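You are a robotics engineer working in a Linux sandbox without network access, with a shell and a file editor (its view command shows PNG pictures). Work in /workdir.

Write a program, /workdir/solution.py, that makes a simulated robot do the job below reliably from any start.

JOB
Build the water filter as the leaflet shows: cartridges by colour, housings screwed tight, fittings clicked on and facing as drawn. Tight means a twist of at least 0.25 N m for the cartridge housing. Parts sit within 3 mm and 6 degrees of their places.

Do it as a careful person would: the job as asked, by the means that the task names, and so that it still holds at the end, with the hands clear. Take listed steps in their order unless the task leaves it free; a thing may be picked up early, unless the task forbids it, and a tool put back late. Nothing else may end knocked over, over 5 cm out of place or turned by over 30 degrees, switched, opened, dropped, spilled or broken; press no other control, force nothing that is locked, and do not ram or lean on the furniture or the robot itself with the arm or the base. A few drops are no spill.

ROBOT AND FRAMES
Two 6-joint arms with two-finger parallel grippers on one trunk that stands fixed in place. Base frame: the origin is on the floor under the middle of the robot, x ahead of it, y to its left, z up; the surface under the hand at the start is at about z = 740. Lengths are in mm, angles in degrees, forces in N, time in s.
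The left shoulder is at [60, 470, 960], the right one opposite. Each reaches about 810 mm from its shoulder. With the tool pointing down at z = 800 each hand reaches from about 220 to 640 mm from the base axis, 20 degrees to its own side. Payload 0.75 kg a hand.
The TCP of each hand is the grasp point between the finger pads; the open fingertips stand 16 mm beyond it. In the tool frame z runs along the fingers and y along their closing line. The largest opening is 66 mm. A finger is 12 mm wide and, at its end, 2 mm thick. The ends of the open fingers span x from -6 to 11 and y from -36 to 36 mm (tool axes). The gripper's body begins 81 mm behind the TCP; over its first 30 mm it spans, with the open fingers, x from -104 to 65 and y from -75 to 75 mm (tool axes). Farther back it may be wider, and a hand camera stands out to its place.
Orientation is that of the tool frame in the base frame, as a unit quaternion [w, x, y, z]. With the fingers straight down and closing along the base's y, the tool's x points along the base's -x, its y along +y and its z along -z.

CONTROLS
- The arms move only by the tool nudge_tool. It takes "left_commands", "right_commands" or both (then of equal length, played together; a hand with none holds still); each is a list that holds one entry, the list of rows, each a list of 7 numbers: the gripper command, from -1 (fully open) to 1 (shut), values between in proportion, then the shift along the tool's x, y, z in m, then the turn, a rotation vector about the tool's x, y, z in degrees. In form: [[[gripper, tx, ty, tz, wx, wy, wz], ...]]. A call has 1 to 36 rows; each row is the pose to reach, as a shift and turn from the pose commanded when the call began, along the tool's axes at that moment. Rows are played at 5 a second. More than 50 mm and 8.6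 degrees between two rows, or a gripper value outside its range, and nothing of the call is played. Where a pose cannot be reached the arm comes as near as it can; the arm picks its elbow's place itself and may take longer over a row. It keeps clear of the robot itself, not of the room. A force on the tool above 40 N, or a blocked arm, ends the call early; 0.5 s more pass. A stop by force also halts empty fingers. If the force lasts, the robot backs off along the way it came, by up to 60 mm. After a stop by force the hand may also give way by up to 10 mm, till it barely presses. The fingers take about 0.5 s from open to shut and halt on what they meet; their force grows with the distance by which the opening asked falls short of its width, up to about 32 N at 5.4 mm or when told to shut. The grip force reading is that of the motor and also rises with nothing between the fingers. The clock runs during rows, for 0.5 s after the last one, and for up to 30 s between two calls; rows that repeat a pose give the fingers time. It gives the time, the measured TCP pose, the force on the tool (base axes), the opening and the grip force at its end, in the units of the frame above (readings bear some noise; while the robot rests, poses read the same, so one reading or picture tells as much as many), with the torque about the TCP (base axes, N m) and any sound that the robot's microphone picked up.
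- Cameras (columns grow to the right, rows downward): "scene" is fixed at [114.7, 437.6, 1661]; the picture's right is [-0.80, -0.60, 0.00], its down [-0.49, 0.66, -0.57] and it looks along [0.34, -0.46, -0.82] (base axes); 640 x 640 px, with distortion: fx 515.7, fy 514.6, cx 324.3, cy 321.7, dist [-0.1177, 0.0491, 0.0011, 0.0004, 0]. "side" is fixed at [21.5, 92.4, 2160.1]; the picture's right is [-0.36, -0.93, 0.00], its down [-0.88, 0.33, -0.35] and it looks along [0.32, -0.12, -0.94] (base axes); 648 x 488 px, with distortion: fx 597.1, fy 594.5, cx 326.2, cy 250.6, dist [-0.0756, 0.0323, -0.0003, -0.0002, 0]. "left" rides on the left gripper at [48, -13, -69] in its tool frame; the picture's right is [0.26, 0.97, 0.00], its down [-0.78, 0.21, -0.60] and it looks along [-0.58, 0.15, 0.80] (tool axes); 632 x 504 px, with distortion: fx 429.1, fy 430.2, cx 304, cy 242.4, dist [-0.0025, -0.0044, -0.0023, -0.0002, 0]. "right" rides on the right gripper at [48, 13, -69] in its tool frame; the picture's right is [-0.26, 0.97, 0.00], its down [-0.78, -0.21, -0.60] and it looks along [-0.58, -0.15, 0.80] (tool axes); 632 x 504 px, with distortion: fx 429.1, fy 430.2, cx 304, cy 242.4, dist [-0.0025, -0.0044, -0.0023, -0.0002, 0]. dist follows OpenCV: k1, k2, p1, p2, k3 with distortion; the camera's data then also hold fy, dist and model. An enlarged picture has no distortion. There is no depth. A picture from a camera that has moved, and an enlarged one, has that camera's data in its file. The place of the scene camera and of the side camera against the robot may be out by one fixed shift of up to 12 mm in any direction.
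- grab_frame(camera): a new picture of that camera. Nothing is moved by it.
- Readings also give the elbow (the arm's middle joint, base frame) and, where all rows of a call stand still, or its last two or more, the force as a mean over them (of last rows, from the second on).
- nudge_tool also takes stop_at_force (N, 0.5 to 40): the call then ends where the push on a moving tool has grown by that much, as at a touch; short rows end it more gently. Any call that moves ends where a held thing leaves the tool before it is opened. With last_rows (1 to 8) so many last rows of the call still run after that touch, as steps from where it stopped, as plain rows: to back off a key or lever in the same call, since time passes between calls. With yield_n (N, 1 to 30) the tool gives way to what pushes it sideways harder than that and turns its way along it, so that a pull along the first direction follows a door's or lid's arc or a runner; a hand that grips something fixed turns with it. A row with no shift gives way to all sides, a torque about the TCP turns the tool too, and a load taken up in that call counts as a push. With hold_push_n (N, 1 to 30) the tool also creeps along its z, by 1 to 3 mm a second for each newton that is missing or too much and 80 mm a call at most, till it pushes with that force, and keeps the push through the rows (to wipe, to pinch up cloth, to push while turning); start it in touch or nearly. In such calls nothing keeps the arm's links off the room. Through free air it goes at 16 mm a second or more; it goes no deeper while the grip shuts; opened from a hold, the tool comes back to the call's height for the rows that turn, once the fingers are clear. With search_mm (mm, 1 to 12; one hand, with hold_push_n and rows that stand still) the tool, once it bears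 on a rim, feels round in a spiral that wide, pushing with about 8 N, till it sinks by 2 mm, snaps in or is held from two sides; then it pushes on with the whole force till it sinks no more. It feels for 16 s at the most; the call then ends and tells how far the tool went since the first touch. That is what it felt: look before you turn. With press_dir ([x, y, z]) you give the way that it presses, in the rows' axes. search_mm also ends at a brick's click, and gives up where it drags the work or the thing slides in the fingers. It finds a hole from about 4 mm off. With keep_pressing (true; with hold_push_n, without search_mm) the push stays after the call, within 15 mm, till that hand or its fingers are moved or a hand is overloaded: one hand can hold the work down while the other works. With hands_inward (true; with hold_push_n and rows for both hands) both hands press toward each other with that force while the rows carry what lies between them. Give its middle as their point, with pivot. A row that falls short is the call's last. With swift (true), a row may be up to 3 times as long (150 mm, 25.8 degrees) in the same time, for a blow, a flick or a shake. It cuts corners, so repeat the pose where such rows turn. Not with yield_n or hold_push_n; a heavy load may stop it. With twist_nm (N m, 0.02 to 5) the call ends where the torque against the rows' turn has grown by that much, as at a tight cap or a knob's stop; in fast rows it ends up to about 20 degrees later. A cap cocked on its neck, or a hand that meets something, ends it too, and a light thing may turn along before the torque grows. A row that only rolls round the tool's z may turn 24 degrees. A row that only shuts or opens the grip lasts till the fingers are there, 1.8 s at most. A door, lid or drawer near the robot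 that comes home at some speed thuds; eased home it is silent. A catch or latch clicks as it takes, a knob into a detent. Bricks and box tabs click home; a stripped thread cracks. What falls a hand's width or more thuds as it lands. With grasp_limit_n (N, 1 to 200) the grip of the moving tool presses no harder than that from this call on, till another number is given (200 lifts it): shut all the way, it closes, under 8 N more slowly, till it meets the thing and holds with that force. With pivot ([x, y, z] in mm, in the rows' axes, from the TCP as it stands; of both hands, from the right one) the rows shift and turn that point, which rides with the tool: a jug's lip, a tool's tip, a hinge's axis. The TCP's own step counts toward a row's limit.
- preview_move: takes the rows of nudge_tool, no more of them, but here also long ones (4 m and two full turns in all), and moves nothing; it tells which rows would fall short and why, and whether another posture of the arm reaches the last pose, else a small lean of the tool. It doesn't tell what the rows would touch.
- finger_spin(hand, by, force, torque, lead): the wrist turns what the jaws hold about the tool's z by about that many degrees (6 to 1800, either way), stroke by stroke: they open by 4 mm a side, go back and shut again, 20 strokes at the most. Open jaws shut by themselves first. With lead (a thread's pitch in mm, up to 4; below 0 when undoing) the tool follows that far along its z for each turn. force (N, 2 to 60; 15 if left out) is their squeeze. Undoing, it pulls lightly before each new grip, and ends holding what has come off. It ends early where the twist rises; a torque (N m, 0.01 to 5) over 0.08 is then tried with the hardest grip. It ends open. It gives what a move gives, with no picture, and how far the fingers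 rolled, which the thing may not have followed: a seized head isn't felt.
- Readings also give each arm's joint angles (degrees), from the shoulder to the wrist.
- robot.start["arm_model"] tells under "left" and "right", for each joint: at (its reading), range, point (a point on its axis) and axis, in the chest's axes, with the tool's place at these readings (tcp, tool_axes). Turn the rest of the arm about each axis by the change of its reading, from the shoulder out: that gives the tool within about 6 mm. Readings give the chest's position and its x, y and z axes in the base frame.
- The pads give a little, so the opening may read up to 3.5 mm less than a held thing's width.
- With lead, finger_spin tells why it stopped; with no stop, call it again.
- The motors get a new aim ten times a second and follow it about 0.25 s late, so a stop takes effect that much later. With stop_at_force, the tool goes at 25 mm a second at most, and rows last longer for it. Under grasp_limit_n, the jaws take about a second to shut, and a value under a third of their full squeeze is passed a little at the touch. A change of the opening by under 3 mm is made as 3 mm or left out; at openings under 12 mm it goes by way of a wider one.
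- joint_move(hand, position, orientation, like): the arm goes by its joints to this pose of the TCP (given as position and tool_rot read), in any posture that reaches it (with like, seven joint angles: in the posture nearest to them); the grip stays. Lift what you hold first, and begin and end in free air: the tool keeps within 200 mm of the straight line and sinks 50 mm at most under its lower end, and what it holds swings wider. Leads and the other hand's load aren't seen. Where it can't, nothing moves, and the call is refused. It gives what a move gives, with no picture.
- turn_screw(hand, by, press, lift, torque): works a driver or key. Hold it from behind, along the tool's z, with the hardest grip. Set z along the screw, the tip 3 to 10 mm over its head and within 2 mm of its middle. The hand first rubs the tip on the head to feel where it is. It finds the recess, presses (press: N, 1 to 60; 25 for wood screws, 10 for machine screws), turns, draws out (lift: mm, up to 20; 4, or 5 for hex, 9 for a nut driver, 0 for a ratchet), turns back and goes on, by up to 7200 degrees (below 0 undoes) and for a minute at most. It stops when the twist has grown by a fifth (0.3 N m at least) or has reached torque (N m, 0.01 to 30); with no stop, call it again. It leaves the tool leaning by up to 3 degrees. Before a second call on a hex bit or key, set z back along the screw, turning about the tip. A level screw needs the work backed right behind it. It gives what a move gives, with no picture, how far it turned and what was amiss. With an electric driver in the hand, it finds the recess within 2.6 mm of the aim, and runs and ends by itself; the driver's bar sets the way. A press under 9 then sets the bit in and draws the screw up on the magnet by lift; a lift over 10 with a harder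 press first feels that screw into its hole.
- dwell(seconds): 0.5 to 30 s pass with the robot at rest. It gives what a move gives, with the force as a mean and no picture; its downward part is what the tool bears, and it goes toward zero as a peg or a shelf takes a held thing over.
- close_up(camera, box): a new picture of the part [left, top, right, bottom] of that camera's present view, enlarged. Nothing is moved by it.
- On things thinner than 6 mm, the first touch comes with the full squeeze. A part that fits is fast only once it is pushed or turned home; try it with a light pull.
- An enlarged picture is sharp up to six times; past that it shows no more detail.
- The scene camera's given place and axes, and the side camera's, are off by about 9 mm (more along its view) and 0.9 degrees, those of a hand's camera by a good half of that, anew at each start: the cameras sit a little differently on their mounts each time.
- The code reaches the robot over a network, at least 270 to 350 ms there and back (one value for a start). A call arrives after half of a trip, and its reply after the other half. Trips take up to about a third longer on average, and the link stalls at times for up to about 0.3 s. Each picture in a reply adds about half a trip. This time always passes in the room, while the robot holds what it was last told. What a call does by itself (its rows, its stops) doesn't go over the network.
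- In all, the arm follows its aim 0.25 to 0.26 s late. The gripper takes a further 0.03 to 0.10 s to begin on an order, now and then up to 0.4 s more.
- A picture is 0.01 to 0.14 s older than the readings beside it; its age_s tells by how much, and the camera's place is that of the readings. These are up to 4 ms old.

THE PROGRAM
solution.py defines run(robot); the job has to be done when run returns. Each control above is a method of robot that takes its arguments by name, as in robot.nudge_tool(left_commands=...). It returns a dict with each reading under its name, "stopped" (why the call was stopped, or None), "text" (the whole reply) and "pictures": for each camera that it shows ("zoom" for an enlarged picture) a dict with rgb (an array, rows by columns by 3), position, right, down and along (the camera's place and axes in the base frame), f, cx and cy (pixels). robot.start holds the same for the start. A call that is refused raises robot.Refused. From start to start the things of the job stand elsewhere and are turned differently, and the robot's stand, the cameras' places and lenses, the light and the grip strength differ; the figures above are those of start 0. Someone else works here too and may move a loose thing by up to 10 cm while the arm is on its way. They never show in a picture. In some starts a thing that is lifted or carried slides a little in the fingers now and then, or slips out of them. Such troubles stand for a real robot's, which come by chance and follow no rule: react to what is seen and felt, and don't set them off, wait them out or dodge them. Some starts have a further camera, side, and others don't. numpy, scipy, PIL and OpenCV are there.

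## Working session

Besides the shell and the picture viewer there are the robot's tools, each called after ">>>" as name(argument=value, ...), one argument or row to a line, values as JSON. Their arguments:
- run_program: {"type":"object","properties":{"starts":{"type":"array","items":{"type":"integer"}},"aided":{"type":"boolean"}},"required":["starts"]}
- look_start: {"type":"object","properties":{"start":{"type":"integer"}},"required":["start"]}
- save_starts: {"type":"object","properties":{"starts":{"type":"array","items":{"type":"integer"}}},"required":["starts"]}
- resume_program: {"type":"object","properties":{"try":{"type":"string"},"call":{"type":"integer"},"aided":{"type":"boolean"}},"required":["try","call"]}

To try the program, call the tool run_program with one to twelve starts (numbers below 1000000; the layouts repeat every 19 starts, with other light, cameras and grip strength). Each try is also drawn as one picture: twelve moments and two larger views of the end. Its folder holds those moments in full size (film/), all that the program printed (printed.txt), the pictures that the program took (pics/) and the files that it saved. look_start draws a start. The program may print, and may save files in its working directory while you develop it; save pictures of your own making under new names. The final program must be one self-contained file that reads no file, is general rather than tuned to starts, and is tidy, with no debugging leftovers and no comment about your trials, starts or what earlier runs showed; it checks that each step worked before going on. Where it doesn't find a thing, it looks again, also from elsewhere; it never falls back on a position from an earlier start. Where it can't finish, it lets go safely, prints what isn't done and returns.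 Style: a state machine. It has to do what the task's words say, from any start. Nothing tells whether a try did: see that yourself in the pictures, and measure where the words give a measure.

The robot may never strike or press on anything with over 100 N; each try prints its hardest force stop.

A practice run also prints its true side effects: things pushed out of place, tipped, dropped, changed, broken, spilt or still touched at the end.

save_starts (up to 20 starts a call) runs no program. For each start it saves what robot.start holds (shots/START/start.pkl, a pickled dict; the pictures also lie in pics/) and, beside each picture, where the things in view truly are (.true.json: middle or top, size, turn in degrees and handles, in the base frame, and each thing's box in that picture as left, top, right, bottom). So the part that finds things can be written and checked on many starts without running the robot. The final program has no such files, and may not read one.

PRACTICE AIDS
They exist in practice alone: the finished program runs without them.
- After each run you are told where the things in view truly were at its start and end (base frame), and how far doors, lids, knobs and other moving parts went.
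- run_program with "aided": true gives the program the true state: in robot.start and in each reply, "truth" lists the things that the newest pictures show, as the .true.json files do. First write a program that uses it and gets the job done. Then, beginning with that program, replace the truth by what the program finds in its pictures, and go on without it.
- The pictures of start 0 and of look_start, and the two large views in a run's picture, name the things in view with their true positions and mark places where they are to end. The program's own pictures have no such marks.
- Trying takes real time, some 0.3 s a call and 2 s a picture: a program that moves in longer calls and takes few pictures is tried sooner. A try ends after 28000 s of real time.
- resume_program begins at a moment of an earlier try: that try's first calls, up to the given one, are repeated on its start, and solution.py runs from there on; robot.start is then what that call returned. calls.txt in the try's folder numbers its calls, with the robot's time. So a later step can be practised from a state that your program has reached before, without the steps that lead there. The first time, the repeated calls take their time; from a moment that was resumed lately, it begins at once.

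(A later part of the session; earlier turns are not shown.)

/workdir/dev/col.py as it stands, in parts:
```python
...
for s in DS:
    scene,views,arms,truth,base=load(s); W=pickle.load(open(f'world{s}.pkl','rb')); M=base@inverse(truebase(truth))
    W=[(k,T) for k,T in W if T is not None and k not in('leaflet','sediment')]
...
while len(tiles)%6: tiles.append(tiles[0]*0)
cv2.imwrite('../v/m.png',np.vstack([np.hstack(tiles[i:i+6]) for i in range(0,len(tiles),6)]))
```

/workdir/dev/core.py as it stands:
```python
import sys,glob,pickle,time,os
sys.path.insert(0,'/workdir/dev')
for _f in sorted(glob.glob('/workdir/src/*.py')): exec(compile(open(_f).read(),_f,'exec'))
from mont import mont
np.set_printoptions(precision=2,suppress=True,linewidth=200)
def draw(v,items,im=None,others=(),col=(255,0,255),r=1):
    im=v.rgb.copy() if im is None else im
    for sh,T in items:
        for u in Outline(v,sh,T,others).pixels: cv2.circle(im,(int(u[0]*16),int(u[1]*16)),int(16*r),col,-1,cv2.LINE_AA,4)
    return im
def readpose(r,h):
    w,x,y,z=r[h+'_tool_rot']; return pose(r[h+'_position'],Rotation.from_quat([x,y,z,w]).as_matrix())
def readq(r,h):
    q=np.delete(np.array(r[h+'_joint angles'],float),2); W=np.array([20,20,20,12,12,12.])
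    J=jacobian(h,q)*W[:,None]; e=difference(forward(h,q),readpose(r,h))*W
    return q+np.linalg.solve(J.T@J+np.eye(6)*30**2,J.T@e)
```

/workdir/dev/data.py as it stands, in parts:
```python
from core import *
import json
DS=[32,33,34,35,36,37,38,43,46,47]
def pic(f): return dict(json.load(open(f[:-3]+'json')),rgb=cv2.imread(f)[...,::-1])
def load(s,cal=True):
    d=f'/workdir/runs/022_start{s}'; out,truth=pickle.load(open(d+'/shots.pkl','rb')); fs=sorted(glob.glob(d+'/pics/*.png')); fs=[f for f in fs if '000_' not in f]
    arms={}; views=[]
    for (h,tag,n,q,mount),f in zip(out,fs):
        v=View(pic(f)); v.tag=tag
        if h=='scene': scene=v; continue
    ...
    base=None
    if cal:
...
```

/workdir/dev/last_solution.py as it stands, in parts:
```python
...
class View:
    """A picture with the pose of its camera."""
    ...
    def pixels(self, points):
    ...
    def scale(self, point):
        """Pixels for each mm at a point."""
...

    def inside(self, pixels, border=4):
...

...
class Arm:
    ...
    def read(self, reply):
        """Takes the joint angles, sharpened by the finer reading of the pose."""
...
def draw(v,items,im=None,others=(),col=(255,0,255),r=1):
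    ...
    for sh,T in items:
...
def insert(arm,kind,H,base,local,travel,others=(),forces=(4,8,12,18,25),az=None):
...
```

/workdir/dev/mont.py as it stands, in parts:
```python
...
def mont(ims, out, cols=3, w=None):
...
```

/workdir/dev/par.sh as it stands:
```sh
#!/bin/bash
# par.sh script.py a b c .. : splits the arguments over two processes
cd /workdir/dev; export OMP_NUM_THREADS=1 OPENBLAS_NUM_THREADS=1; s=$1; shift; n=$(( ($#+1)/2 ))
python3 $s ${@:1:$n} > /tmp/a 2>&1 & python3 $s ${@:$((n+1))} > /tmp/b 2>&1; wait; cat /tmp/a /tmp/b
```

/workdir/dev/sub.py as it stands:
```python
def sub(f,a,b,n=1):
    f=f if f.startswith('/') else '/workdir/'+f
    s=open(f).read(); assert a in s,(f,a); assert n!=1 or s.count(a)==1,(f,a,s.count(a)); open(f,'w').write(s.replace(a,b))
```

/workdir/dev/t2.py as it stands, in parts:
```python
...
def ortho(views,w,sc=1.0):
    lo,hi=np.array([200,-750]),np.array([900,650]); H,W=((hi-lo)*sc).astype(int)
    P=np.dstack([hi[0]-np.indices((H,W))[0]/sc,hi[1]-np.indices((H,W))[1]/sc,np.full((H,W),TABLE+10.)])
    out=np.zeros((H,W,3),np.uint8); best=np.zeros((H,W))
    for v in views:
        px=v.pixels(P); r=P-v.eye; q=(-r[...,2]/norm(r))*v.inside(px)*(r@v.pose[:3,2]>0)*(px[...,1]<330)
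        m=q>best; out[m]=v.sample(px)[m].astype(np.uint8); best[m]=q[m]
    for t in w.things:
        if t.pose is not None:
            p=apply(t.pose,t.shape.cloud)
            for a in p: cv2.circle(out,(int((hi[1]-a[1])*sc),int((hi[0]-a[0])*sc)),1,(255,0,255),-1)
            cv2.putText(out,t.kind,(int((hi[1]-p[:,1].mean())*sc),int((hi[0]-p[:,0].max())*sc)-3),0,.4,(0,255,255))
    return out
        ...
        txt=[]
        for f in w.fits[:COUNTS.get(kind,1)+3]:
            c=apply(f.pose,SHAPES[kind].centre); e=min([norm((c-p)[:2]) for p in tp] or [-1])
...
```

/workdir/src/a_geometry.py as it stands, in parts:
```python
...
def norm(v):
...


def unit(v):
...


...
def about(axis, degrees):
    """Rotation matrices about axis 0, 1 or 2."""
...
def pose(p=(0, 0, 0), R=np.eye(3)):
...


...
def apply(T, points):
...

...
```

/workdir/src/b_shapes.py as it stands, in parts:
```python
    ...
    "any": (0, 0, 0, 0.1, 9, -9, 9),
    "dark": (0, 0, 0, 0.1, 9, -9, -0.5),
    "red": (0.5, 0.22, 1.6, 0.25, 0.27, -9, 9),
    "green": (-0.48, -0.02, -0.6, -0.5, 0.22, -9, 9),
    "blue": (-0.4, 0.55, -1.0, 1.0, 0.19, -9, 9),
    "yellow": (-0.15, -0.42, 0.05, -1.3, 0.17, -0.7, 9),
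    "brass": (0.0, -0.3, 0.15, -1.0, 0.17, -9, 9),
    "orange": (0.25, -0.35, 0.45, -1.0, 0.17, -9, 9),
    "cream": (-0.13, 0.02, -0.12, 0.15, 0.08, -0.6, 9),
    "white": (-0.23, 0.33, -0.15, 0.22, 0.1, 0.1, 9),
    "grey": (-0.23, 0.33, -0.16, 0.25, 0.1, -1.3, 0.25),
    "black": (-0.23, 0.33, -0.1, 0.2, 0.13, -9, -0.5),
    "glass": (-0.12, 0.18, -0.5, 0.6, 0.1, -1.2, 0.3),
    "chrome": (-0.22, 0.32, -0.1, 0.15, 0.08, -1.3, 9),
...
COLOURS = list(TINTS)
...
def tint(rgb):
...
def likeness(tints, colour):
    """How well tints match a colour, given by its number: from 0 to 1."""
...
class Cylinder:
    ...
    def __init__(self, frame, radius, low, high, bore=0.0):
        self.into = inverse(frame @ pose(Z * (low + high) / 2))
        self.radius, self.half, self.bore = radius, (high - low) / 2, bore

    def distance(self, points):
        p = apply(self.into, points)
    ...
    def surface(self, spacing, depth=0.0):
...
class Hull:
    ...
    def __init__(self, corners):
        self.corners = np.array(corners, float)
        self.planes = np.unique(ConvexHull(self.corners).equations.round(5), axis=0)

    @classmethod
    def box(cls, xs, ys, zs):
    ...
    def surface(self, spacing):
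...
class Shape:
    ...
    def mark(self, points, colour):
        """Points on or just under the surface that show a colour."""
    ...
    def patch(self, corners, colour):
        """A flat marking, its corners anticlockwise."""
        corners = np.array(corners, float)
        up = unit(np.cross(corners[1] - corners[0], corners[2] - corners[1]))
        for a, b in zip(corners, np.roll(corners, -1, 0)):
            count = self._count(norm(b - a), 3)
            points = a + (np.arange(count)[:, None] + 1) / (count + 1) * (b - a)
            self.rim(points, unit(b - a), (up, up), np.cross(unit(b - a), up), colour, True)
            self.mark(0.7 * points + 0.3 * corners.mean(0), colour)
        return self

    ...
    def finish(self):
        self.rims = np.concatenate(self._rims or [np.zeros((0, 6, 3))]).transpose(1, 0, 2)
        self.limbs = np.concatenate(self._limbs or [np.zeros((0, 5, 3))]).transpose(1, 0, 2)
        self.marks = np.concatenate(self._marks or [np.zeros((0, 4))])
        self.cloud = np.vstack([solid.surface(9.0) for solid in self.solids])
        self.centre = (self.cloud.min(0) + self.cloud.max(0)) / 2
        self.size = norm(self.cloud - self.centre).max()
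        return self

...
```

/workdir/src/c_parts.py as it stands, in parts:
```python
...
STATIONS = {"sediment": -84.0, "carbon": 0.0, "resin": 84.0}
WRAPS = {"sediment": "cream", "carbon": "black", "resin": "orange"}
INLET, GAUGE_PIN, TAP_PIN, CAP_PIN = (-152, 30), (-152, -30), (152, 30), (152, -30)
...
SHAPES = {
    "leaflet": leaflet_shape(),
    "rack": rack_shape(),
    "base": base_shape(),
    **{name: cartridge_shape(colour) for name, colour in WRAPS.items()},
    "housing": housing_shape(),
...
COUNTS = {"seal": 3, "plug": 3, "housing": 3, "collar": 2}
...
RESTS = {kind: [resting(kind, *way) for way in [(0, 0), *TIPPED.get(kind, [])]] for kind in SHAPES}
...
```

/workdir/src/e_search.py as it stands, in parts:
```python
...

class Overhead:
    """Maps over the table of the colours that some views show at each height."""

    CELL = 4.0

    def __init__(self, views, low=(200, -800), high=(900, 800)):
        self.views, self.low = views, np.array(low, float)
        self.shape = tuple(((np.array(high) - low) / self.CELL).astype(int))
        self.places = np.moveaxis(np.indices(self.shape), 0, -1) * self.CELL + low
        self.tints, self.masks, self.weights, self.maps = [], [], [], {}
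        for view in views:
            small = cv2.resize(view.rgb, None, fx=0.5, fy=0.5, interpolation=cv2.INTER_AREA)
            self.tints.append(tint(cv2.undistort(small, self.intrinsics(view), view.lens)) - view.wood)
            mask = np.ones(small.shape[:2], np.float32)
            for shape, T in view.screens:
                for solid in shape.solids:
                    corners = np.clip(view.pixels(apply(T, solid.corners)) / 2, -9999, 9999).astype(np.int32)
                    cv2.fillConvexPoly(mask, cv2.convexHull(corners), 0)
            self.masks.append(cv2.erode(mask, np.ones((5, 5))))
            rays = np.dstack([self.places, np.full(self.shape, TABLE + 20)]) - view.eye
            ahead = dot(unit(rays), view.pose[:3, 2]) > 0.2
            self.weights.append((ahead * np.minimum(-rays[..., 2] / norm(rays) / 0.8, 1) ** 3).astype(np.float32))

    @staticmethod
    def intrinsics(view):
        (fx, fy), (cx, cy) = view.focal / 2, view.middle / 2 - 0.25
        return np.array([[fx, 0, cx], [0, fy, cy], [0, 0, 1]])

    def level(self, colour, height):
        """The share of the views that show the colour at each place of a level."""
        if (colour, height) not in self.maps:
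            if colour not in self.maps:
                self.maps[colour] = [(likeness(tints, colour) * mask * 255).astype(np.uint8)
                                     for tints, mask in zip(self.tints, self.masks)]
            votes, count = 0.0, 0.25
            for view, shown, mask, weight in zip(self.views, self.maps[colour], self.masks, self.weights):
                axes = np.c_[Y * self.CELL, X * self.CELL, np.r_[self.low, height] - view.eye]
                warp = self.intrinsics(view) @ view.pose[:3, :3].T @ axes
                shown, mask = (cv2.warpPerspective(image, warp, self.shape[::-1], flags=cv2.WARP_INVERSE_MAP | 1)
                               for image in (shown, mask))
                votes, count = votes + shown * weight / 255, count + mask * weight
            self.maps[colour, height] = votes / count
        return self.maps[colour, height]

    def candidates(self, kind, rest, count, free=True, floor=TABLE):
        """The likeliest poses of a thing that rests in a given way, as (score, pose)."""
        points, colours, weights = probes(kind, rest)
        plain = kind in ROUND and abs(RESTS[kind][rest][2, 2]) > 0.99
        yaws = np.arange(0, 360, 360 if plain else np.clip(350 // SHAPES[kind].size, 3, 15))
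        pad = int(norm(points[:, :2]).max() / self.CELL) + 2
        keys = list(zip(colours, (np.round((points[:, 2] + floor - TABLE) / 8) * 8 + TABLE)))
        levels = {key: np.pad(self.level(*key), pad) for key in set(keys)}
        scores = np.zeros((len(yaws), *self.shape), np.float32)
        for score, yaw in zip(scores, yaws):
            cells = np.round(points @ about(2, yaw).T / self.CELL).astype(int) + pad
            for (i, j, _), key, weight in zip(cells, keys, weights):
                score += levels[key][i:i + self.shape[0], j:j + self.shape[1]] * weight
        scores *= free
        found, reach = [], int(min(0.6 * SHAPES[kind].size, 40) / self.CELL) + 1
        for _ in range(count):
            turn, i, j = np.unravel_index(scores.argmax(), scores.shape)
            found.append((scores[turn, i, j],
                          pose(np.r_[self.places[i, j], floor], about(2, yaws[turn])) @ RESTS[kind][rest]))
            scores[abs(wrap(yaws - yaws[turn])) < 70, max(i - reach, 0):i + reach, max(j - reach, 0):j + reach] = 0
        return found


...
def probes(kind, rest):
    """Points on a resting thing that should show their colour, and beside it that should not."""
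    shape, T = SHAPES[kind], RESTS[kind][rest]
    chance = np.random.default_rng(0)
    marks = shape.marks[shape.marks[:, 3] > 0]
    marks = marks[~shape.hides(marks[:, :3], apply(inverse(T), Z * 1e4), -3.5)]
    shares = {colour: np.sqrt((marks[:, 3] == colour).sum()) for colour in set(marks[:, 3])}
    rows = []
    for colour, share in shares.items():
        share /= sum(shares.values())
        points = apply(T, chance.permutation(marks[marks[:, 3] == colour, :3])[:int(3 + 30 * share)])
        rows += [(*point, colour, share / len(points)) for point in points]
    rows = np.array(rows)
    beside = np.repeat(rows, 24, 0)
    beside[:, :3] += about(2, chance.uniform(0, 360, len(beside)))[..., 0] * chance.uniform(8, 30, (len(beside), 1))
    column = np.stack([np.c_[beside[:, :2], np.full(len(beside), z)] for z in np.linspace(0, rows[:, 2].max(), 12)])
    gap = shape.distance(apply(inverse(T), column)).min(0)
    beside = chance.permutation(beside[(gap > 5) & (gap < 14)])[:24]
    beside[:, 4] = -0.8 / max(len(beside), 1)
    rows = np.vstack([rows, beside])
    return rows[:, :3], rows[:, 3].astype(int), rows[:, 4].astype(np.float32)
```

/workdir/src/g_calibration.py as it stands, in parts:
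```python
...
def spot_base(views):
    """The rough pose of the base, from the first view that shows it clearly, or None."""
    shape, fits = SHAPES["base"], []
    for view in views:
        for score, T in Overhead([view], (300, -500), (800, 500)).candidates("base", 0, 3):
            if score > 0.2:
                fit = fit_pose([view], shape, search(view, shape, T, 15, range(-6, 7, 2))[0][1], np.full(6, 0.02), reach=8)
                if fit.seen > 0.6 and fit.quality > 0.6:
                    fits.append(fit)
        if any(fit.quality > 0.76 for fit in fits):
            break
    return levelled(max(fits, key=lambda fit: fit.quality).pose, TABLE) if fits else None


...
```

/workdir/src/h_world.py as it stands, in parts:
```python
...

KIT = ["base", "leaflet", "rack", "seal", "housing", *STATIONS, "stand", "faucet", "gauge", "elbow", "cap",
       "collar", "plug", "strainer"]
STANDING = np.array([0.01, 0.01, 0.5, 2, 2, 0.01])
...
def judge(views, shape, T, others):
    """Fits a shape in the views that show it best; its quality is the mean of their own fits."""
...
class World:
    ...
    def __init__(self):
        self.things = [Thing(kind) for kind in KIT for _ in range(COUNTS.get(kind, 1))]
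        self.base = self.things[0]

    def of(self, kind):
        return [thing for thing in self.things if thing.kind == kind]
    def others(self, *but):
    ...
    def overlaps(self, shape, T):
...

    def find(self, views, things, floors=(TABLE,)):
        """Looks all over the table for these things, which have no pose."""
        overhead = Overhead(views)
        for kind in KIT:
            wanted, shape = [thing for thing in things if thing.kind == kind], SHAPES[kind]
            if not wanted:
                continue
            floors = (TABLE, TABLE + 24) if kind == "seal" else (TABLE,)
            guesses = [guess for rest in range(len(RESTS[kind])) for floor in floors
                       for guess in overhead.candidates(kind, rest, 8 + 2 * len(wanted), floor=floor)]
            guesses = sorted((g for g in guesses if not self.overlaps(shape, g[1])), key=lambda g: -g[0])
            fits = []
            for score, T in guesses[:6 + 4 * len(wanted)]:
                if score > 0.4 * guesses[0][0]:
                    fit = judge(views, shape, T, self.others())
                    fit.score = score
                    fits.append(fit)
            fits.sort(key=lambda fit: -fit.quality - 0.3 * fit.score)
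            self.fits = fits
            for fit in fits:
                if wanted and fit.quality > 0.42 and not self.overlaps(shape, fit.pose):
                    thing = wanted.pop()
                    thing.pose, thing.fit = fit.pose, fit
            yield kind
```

View /workdir/v/m.png

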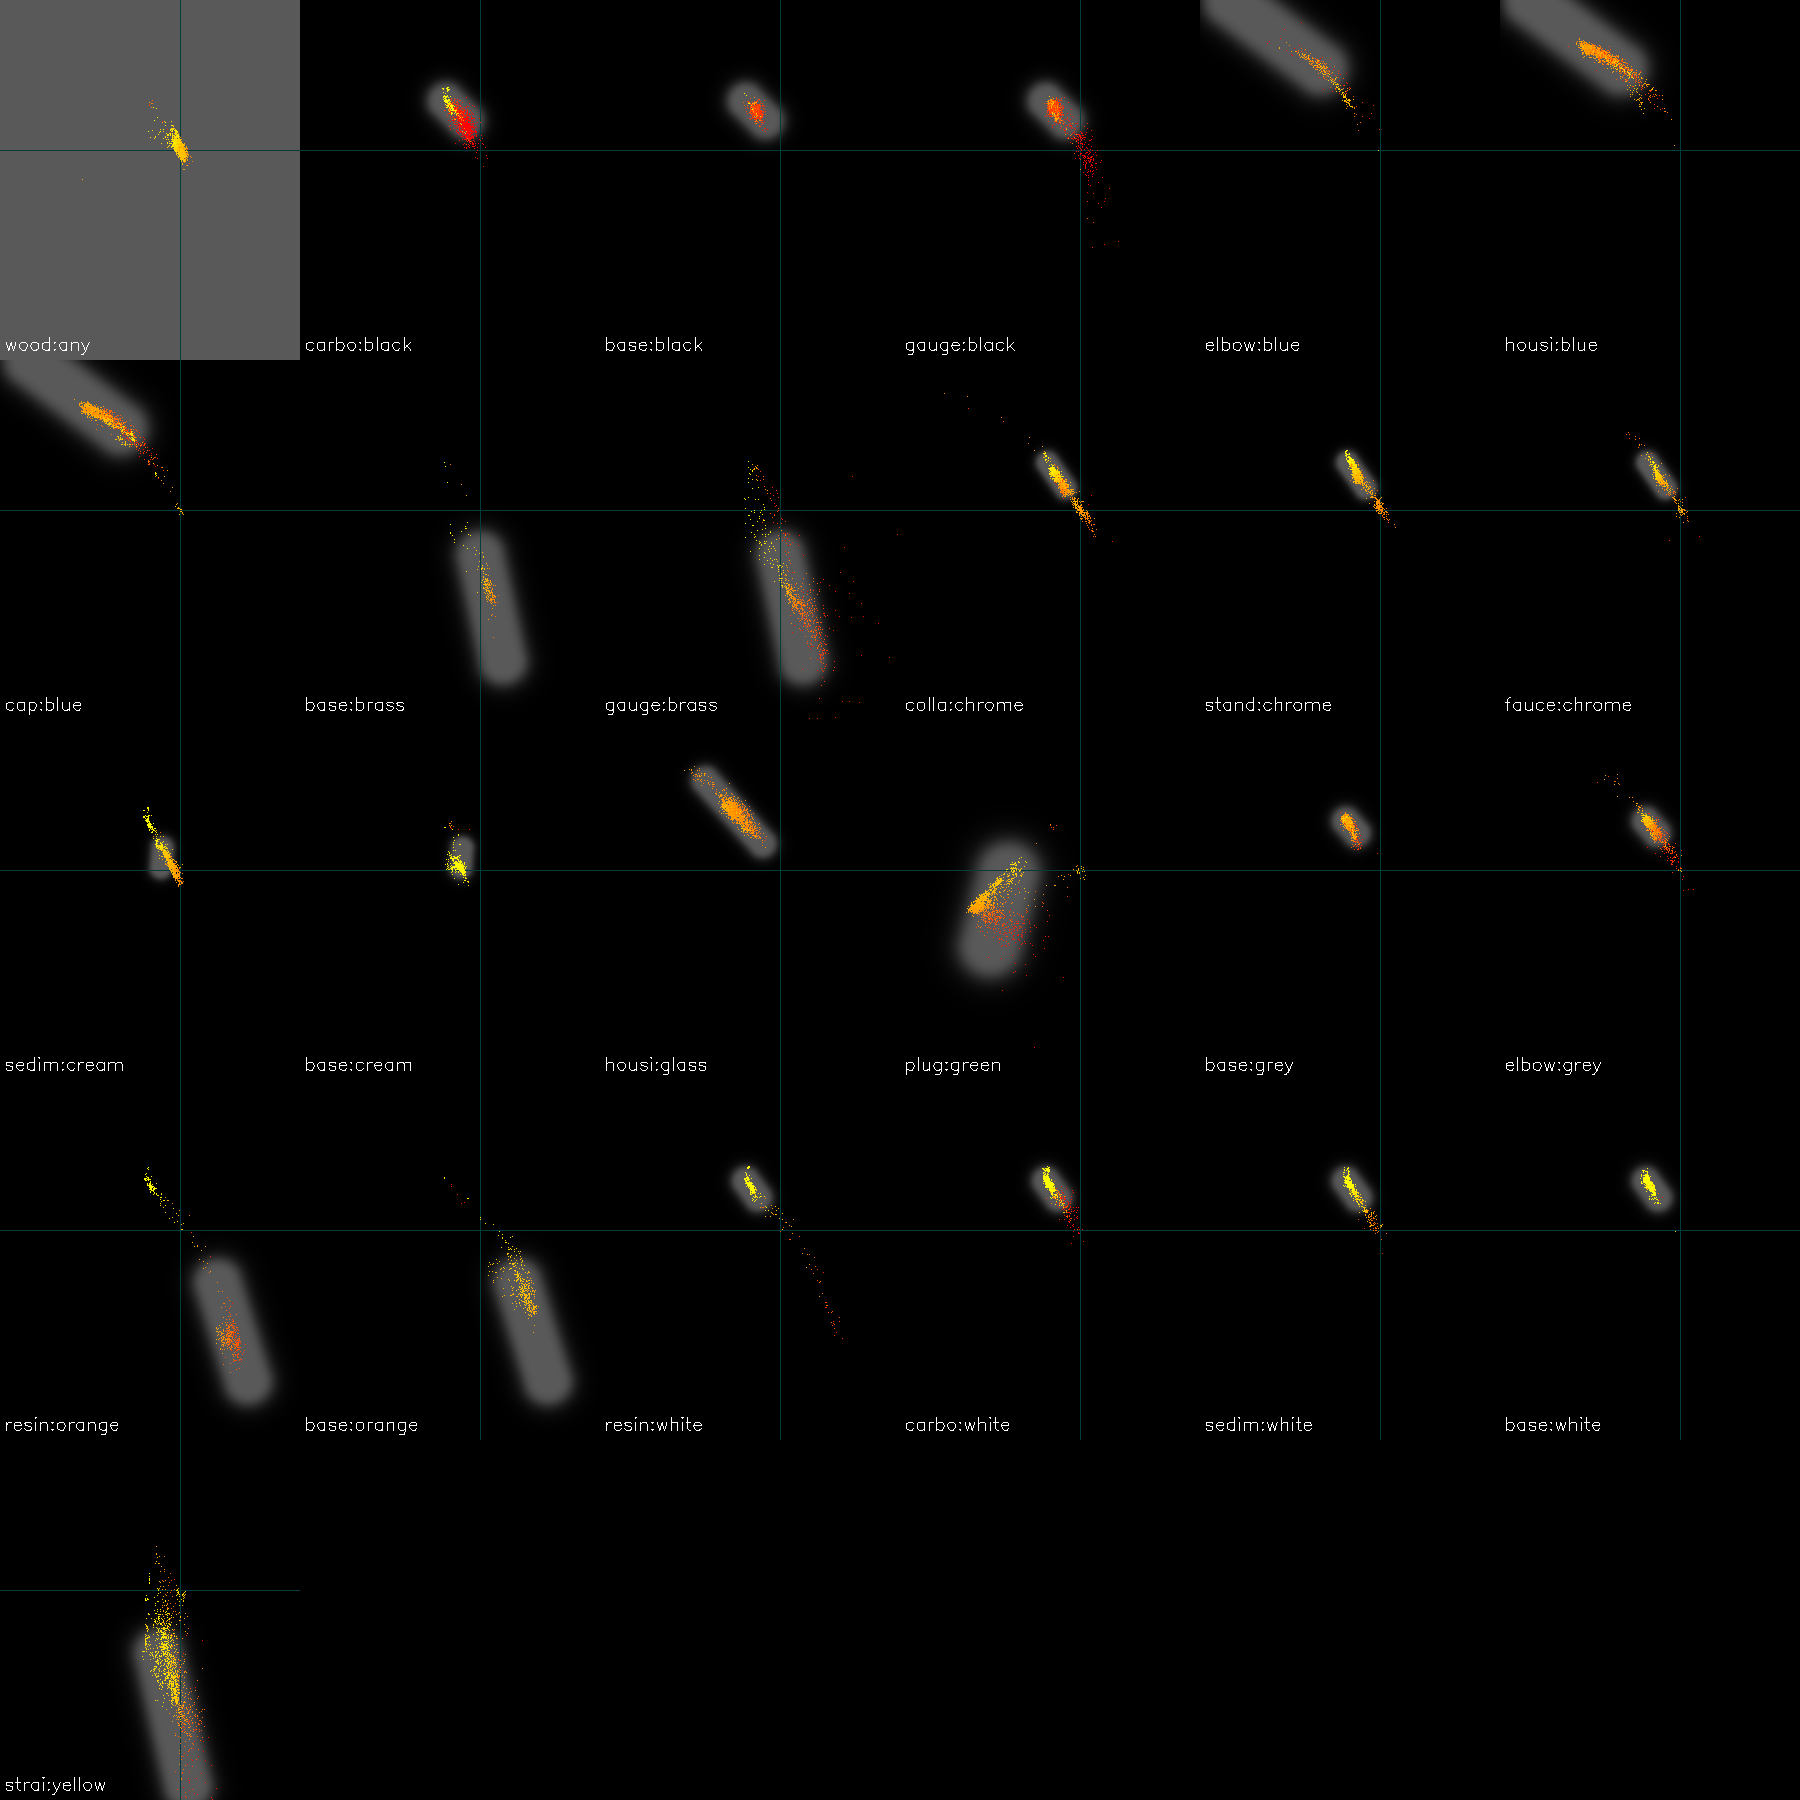

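```bash
cd /workdir; python3 - <<'E'
import sys; sys.path.insert(0,'dev')
from sub import sub
f='src/b_shapes.py'
sub(f,'''    "dark": (0, 0, 0, 0.1, 9, -9, -0.5),
''','''    "pale": (-0.15, 0.16, 0, -0.04, 0.1, -0.7, 9),
    "wood": (-0.04, 0.07, 0.04, -0.09, 0.08, -0.7, 0.5),
    "dark": (0, 0, 0, 0.1, 9, -9, -0.5),
''')
sub(f,'"blue": (-0.4, 0.55, -1.0, 1.0, 0.19','"blue": (-0.38, 0.52, -1.0, 1.0, 0.16')
sub(f,'(-0.15, -0.42, 0.05, -1.3, 0.17, -0.7, 9)','(-0.12, -0.33, 0.08, -1.3, 0.16, -0.9, 9)')
sub(f,'''    "cream": (-0.13, 0.02, -0.12, 0.15, 0.08, -0.6, 9),
''','')
sub(f,'"black": (-0.23, 0.33, -0.1, 0.2, 0.13','"black": (-0.2, 0.3, 0.0, 0.03, 0.13')
sub(f,'"glass": (-0.12, 0.18, -0.5, 0.6','"glass": (-0.2, 0.26, -0.5, 0.6')
sub(f,'''            self.mark(0.7 * points + 0.3 * corners.mean(0), colour)''','''            self.mark(points + 5 * np.cross(up, unit(b - a)), colour)''')
sub('src/c_parts.py','"sediment": "cream"','"sediment": "pale"')
f='src/e_search.py'
sub(f,'marks[:, 3] > 0]','marks[:, 3] > COLOURS.index("wood")]')
s=open(f).read(); a=s.index('class Overhead'); b=s.index('    def candidates')
s=s[:a]+'''CELL = 4.0
CORNER = np.array([160.0, -840.0])
PLACES = np.moveaxis(np.indices((190, 420)), 0, -1) * CELL + CORNER


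def cells(points):
    """Indices into maps over the table."""
    index = np.clip(((points[..., :2] - CORNER) / CELL + 0.5).astype(int), 0, np.array(PLACES.shape[:2]) - 1)
    return index[..., 0], index[..., 1]


class Overhead:
    """Maps over the table of the colours that some views show at each height."""

    def __init__(self, views):
        self.views, self.tints, self.masks, self.weights, self.shown, self.maps = views, [], [], [], {}, {}
        for view in views:
            small = cv2.resize(view.rgb, None, fx=0.5, fy=0.5, interpolation=cv2.INTER_AREA)
            self.tints.append(tint(small) - view.wood)
            self.masks.append(np.full(small.shape[:2], 255, np.uint8))
            for shape, T in view.screens:
                self.blank(view, self.masks[-1], shape, T)
            rays = np.dstack([PLACES, np.full(PLACES.shape[:2], TABLE + 20)]) - view.eye
            ahead = dot(unit(rays), view.pose[:3, 2]) > 0.2
            self.weights.append(np.float32(ahead * np.minimum(-rays[..., 2] / norm(rays) / 0.8, 1) ** 3 / 255))

    @staticmethod
    def blank(view, mask, shape, T):
        for solid in shape.solids:
            points = apply(T, solid.points)
            points = points[(points - view.eye) @ view.pose[:3, 2] > 5]
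            if len(points):
                outline = cv2.convexHull(np.clip(view.pixels(points) / 2, -9999, 9999).astype(np.int32))
                cv2.fillConvexPoly(mask, outline, 0)
                cv2.polylines(mask, [outline], True, 0, 3)

    def explain(self, shape, T):
        """Leaves out the pixels of a thing that is known."""
        self.maps.clear()
        for view, mask in zip(self.views, self.masks):
            self.blank(view, mask, shape, T)

    def level(self, colour, height):
        """The share of the views that show the colour at each place of a level."""
        if colour not in self.shown:
            self.shown[colour] = [(likeness(tints, colour) * 255).astype(np.uint8) for tints in self.tints]
        if (colour, height) not in self.maps:
            votes, count = 0.0, 0.25
            for view, shown, mask, weight in zip(self.views, self.shown[colour], self.masks, self.weights):
                (fx, fy), (cx, cy) = view.focal / 2, view.middle / 2 - 0.25
                axes = np.c_[Y * CELL, X * CELL, np.r_[CORNER, height] - view.eye]
                warp = np.array([[fx, 0, cx], [0, fy, cy], [0, 0, 1]]) @ view.pose[:3, :3].T @ axes
                shown, mask = (cv2.warpPerspective(image, warp, weight.shape[::-1], flags=cv2.WARP_INVERSE_MAP | 1)
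                               for image in (shown & mask, mask))
                votes, count = votes + shown * weight, count + mask * weight
            self.maps[colour, height] = votes / count
        return self.maps[colour, height]

    def table(self, on_it):
        """How far each place lies within the table top that bears a given point."""
        wood = np.uint8(self.level(COLOURS.index("wood"), TABLE) > 0.55)
        wood = cv2.morphologyEx(wood, cv2.MORPH_OPEN, np.ones((5, 5)))
        _, labels = cv2.connectedComponents(wood)
        near = labels[(norm(PLACES - on_it[:2]) < 250) & (labels > 0)]
        top = np.isin(labels, near).astype(np.uint8)
        cv2.fillConvexPoly(top, cv2.convexHull(cv2.findNonZero(top)), 1)
        return cv2.distanceTransform(np.pad(top, 1), cv2.DIST_L2, 5)[1:-1, 1:-1] * CELL

'''+s[b:]
s=s.replace('self.CELL','CELL').replace('self.places','PLACES').replace('*self.shape)','*size)').replace('self.shape[','size[').replace('''            cells = np.round(points @ about(2, yaw).T / CELL).astype(int) + pad
            for (i, j, _), key, weight in zip(cells, keys, weights):''','''            offsets = np.round(points @ about(2, yaw).T / CELL).astype(int) + pad
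            for (i, j, _), key, weight in zip(offsets, keys, weights):''').replace('''        pad = int(norm(points''','''        size, pad = PLACES.shape[:2], int(norm(points''')
open(f,'w').write(s)
f='src/b_shapes.py'
sub(f,'''(high - low) / 2, bore
''','''(high - low) / 2, bore
        self.points = self.surface(9.0)
''')
sub(f,'''.equations.round(5), axis=0)
''','''.equations.round(5), axis=0)
        self.points = self.surface(9.0)
''')
sub(f,'solid.surface(9.0) for solid','solid.points for solid')
sub('src/g_calibration.py','Overhead([view], (300, -500), (800, 500))','Overhead([view])')
f='src/h_world.py'
sub(f,'"housing", *STATIONS, "stand", "faucet", "gauge", "elbow", "cap",\n       "collar", "plug", "strainer"]','"housing", "plug", "cap", "gauge", "strainer", "resin", "carbon",\n       "sediment", "elbow", "stand", "faucet", "collar"]')
s=open(f).read(); a=s.index('    def find')
s=s[:a]+'''    def find(self, views, things):
        """Looks all over the table for these things, which have no pose."""
        overhead = Overhead(views)
        if self.inland is None:
            self.inland = overhead.table(self.base.pose[:3, 3])
        for shape, T in self.others():
            overhead.explain(shape, T)
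        for kind in KIT:
            wanted, shape = [thing for thing in things if thing.kind == kind], SHAPES[kind]
            if not wanted:
                continue
            floors = (TABLE, TABLE + 24) if kind == "seal" else (TABLE,)
            free = self.inland > 20 if kind != "leaflet" else PLACES[..., 0] > self.base.pose[0, 3] + 100
            guesses = [guess for rest in range(len(RESTS[kind])) for floor in floors
                       for guess in overhead.candidates(kind, rest, 5 + len(wanted), free, floor)]
            guesses = sorted((g for g in guesses if not self.overlaps(shape, g[1])), key=lambda g: -g[0])
            fits = []
            for score, T in guesses:
                if score > 0.4 * guesses[0][0]:
                    fit = judge(views, shape, T, self.others())
                    fit.score = score
                    fits.append(fit)
            fits.sort(key=lambda fit: -fit.quality - 0.3 * fit.score)
            self.fits = fits
            for fit in fits:
                if wanted and fit.quality > 0.42 and not self.overlaps(shape, fit.pose):
                    thing = wanted.pop()
                    thing.pose, thing.fit = fit.pose, fit
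                    overhead.explain(shape, fit.pose)
            yield kind
'''
s=s.replace('''        self.base = self.things[0]
''','''        self.base = self.things[0]
        self.inland = None
''')
open(f,'w').write(s)
sub('dev/t2.py',"    for t in w.things:\n","    out[w.inland[cells(P)]<1]//=3\n    for t in w.things:\n")
sub('dev/t2.py',"(px[...,1]<330)","np.where(px[...,1]<200,1,.5)*(px[...,1]<330)")
sub('dev/t2.py',"w.fits[:COUNTS.get(kind,1)+3]","w.fits[:COUNTS.get(kind,1)+2]")
E
dev/par.sh t2.py 32 33 34 35 36 37 38 43 46 47 > /tmp/all; for k in leaflet sediment faucet cap strainer collar "^t"; do grep -E "^$k|Error|File" /tmp/all | cut -c1-130; done;  python3 dev/mont.py v/m.png 2 800 v/o3[2-8].png v/o43.png
```

```text
leaflet   *0.55/0.93/1.6 @807,75 | 0.42/0.55/1.9 @806,-14 | 0.29/0.59/1.9 @814,180
leaflet   *0.57/0.91/2.0 @794,7 | 0.35/0.59/2.0 @795,77 | 0.34/0.48/1.7 @797,-81
leaflet   *0.47/0.81/1.6 @835,-138 | 0.40/0.56/2.3 @843,-221 | 0.37/0.22/2.4 @702,-232
leaflet   *0.48/0.91/2.4 @781,-94 | 0.33/0.59/0.4 @718,-94 | 0.40/0.56/1.8 @796,-181
leaflet   *0.50/0.87/2.2 @848,-29 | 0.36/0.58/2.1 @853,-106 | 0.41/0.15/0.1 @640,-44
leaflet   *0.51/0.72/1.6 @783,-47 | 0.33/0.56/1.4 @787,-127 | 0.38/0.52/0.4 @629,-55
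leaflet   *0.52/0.94/2.5 @767,-14 | 0.38/0.60/2.3 @768,59 | 0.39/0.57/2.1 @776,-106
leaflet   *0.47/0.95/2.5 @837,-91 | 0.40/0.60/2.6 @823,-179 | 0.42/0.23/2.5 @704,-227
leaflet   *0.57/0.89/2.2 @793,-28 | 0.47/0.54/0.3 @636,-50 | 0.42/0.52/2.0 @808,-117
leaflet   *0.50/0.88/2.1 @835,-27 | 0.33/0.57/1.5 @842,-115 | 0.36/0.15/0.4 @622,-59
sediment  *0.42/0.76/4.0 e2 | 0.35/0.28/1.9 e667 | 0.35/0.27/1.9 e670
sediment  *0.56/0.74/4.0 e0 | 0.25/0.16/3.5 e205 | 0.23/0.13/0.7 e164
sediment  *0.44/0.72/3.9 e3 | 0.26/0.34/4.0 e482 | 0.25/0.34/3.6 e424
sediment  *0.50/0.78/4.0 e1 | 0.30/0.35/4.0 e637 | 0.49/0.26/4.0 e612
sediment  *0.48/0.77/4.0 e0 | 0.23/0.33/3.8 e25 | 0.22/0.32/4.0 e34
sediment  *0.39/0.71/4.0 e1 | 0.26/0.29/2.6 e574 | 0.23/0.27/3.1 e512
sediment  *0.45/0.77/4.0 e1 | 0.38/0.24/4.0 e452 | 0.32/0.25/3.5 e417
sediment  *0.49/0.73/4.0 e4 | 0.31/0.25/3.7 e46 | 0.27/0.25/3.0 e24
sediment  *0.47/0.66/3.5 e0 | 0.33/0.22/2.7 e655 | 0.30/0.22/2.5 e553
sediment  *0.43/0.76/3.9 e3 | 0.21/0.31/3.7 e27 | 0.21/0.27/3.9 e55
faucet    *0.71/0.62/3.7 @472,-422 | 0.58/0.39/3.9 @483,-458 | 0.54/0.35/3.8 @481,-497
faucet    *0.64/0.58/3.7 @510,-388 | 0.56/0.37/3.7 @537,-399 | 0.46/0.35/3.6 @455,-379
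faucet    *0.52/0.59/3.3 @337,-360 | 0.43/0.35/4.0 @332,-331 | 0.41/0.34/3.7 @371,-369
faucet    *0.69/0.69/4.0 @488,-548 | 0.52/0.43/3.3 @509,-496 | 0.52/0.32/4.0 @544,-508
faucet    0.48/0.31/3.7 @529,-369 | 0.45/0.31/3.6 @513,-395 | 0.44/0.26/3.6 @475,-427
faucet    0.58/0.39/2.0 @425,-440 | 0.45/0.36/2.0 @417,-439 | 0.53/0.32/2.0 @423,-395
faucet    *0.59/0.48/3.4 @362,-346 | 0.46/0.29/2.7 @244,-729 | 0.41/0.29/3.8 @336,-295
faucet    *0.51/0.57/3.6 @382,-369 | 0.43/0.30/3.8 @395,-363 | 0.45/0.27/3.8 @398,-417
faucet    *0.44/0.45/3.3 @346,-296 | 0.44/0.35/1.7 @233,480 | 0.44/0.33/3.4 @291,-251
faucet    0.49/0.41/3.8 @608,-417 | 0.50/0.27/3.9 @588,-437 | 0.51/0.24/4.0 @618,-483
cap       *0.70/0.88/3.8 @682,-234 | 0.68/0.71/3.9 @681,-236 | 0.67/0.70/3.9 @681,-235
cap       *0.77/0.74/4.0 @265,160 | 0.78/0.62/4.0 @265,159 | 0.81/0.46/4.0 @264,160
cap       *0.73/0.94/4.0 @690,-356 | 0.80/0.76/4.0 @690,-356 | 0.76/0.75/4.0 @689,-356
cap       *0.78/0.82/3.9 @382,-407 | 0.36/0.82/3.9 @382,-407 | 0.76/0.57/3.9 @380,-406
cap       *0.78/0.79/4.0 @412,-232 | 0.80/0.60/4.0 @412,-232 | 0.80/0.52/4.0 @410,-231
cap       *0.58/0.62/3.8 @629,-22 | 0.59/0.59/4.0 @625,-23 | 0.39/0.58/4.0 @628,-23
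cap       *0.73/0.89/4.0 @623,-187 | 0.72/0.67/4.0 @623,-188 | 0.81/0.59/4.0 @622,-187
cap       *0.71/0.90/4.0 @361,37 | 0.40/0.90/4.0 @361,37 | 0.32/0.90/4.0 @362,37
cap       *0.81/0.77/2.7 @440,-413 | 0.81/0.59/2.8 @440,-413 | 0.82/0.55/2.7 @439,-412
cap       *0.77/0.91/4.0 @362,-261 | 0.36/0.90/3.8 @361,-261 | 0.79/0.70/4.0 @362,-261
strainer  *0.82/0.92/4.0 e1 | 0.70/0.64/4.0 e6 | 0.74/0.61/4.0 e6
strainer  *0.71/0.53/4.0 e0 | 0.57/0.43/4.0 e3 | 0.64/0.36/4.0 e7
strainer  *0.79/0.89/4.0 e1 | 0.68/0.66/4.0 e8 | 0.65/0.59/4.0 e6
strainer  *0.73/0.82/4.0 e1 | 0.69/0.53/4.0 e9 | 0.63/0.52/4.0 e4
strainer  *0.76/0.89/4.0 e0 | 0.64/0.70/4.0 e5 | 0.63/0.41/4.0 e5
strainer  *0.64/0.66/4.0 e5 | 0.60/0.49/4.0 e12 | 0.49/0.42/4.0 e8
strainer  *0.74/0.61/4.0 e4 | 0.65/0.45/4.0 e7 | 0.61/0.43/4.0 e2
strainer  *0.82/0.91/4.0 e2 | 0.67/0.60/4.0 e3 | 0.65/0.58/4.0 e5
strainer  *0.76/0.81/3.9 e0 | 0.63/0.55/4.0 e6 | 0.69/0.50/4.0 e6
strainer  *0.70/0.75/4.0 e3 | 0.58/0.60/4.0 e6 | 0.58/0.60/4.0 e4
collar    *0.66/0.79/4.0 e3 | *0.77/0.72/3.9 e3 | 0.43/0.26/4.0 e187 | 0.47/0.23/3.0 e244
collar    *0.83/0.84/4.0 e2 | *0.76/0.71/3.8 e0
collar    *0.63/0.82/3.9 e2 | *0.74/0.78/4.0 e1
collar    *0.79/0.80/4.0 e1 | *0.72/0.74/4.0 e1
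collar    *0.70/0.76/4.0 e1 | 0.36/0.28/4.0 e139 | 0.36/0.22/4.0 e123
collar    *0.76/0.79/4.0 e1 | *0.49/0.70/2.0 e0 | 0.36/0.32/2.8 e24 | 0.37/0.31/3.0 e47
collar    *0.79/0.78/4.0 e0 | *0.73/0.77/4.0 e3 | 0.34/0.20/3.3 e275 | 0.34/0.15/2.7 e270
collar    *0.81/0.81/4.0 e3 | *0.76/0.76/4.0 e1
collar    *0.45/0.85/3.0 e1 | *0.73/0.70/4.0 e0 | 0.41/0.13/0.9 e59 | 0.33/0.11/0.9 e52
collar    *0.85/0.83/4.0 e1 | *0.73/0.81/3.6 e2 | 0.41/0.40/4.0 e194 | 0.34/0.09/1.0 e56
t 22.3
t 22.6
t 23.6
t 23.4
t 21.5
t 21.6
t 23.5
t 21.7
t 19.8
t 21.6
```

View /workdir/v/m.png

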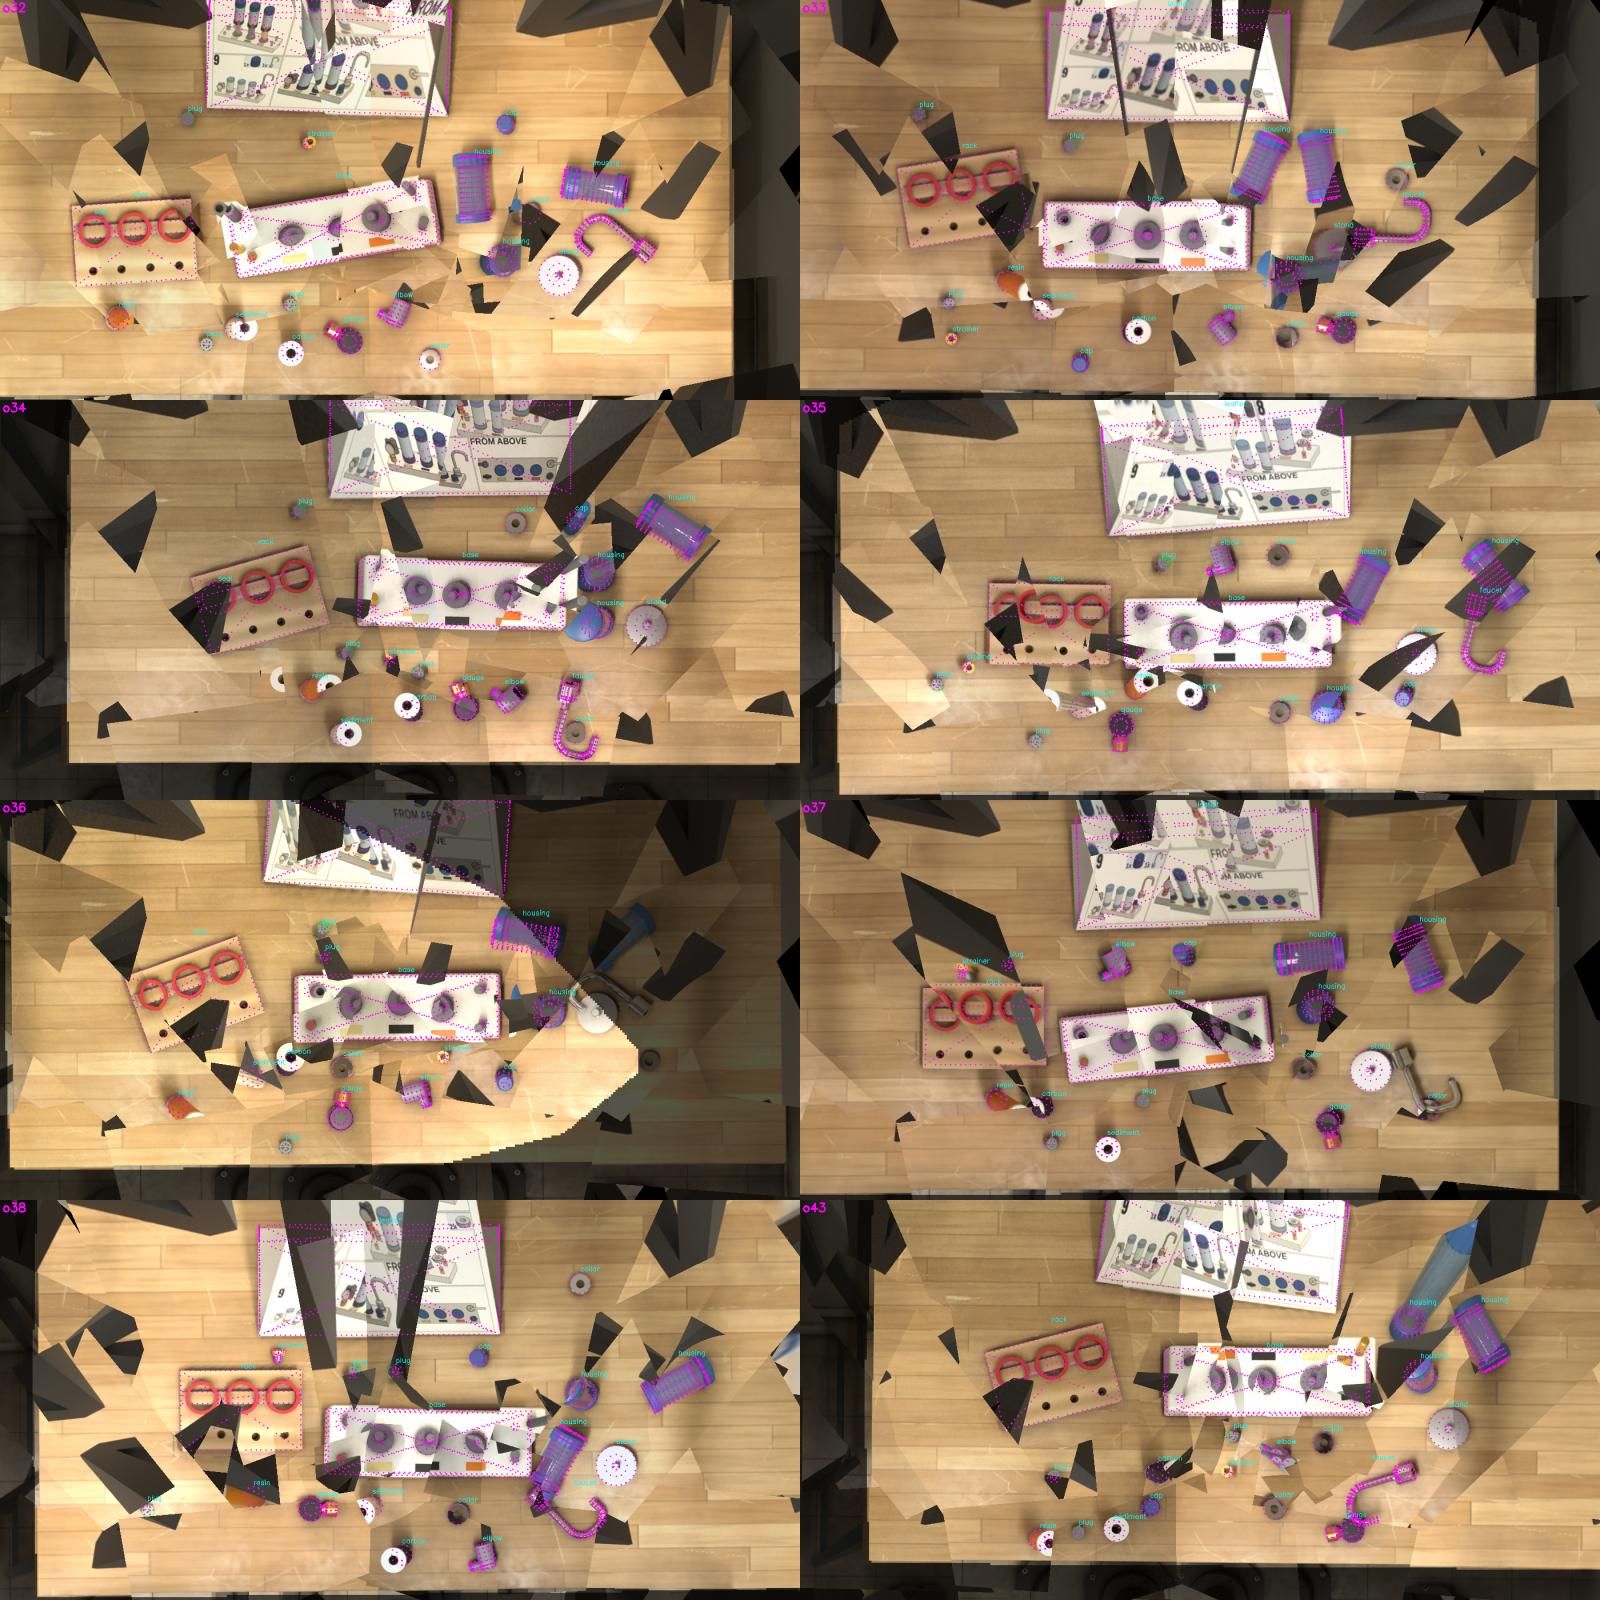

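```bash
cd /workdir/dev; cat > t3.py <<'E'
from data import *
scene,views,arms,truth,base=load(36)
print([ (v.arm.hand[0],v.wood) for v in views[16:24]])
o=Overhead(views); cv2.imwrite('../v/w.png',cv2.resize(np.uint8(o.level(COLOURS.index('wood'),TABLE)[::-1,::-1]*255),None,fx=2,fy=2))
fs=[]
for s,c in ((35,(488,-548)),(32,(472,-422)),(37,(400,-440)),(43,(382,-369)),(47,(608,-417)),(36,(550,-411)),(46,(346,-296)),(38,(362,-346))):
    scene,views,arms,truth,base=load(s); W=dict(pickle.load(open(f'world{s}.pkl','rb'))); c=np.r_[c,TABLE+10]
    vs=sorted([v for v in views if v.inside(v.pixels(c),70) and v.pixels(c)[1]<260],key=lambda v:-v.scale(c)*-unit(c-v.eye)[2])[:1]
    for v in vs:
        k=3; big=View(dict(rgb=cv2.resize(v.rgb,None,fx=k,fy=k,interpolation=cv2.INTER_CUBIC),f=v.focal[0]*k,fy=v.focal[1]*k,cx=(v.middle[0]+.5)*k-.5,cy=(v.middle[1]+.5)*k-.5,dist=v.lens,position=v.eye,right=v.pose[:3,0],down=v.pose[:3,1],along=v.pose[:3,2]))
        im=draw(big,[(SHAPES['faucet'],W['faucet'])] if W['faucet'] is not None else [],r=1.2); u=big.pixels(c).astype(int); r=int(95*big.scale(c)); im=np.pad(im,((r,r),(r,r),(0,0)))[u[1]:u[1]+2*r,u[0]:u[0]+2*r]
        fs.append(f'../v/f{s}.png'); cv2.imwrite(fs[-1],im[...,::-1])
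mont('../v/m.png',4,450,fs) if 0 else os.system('python3 mont.py ../v/m.png 4 450 '+' '.join(fs))
E
python3 t3.py
```

```text
[('r', array([ 0.23, -0.39,  5.17], dtype=float32)), ('r', array([ 0.23, -0.39,  5.16], dtype=float32)), ('r', array([ 0.21, -0.37,  5.27], dtype=float32)), ('r', array([ 0.2 , -0.35,  5.29], dtype=float32)), ('r', array([ 0.24, -0.39,  4.88], dtype=float32)), ('r', array([ 0.23, -0.37,  5.2 ], dtype=float32)), ('r', array([ 0.23, -0.37,  5.22], dtype=float32)), ('r', array([ 0.22, -0.37,  5.27], dtype=float32))]
```

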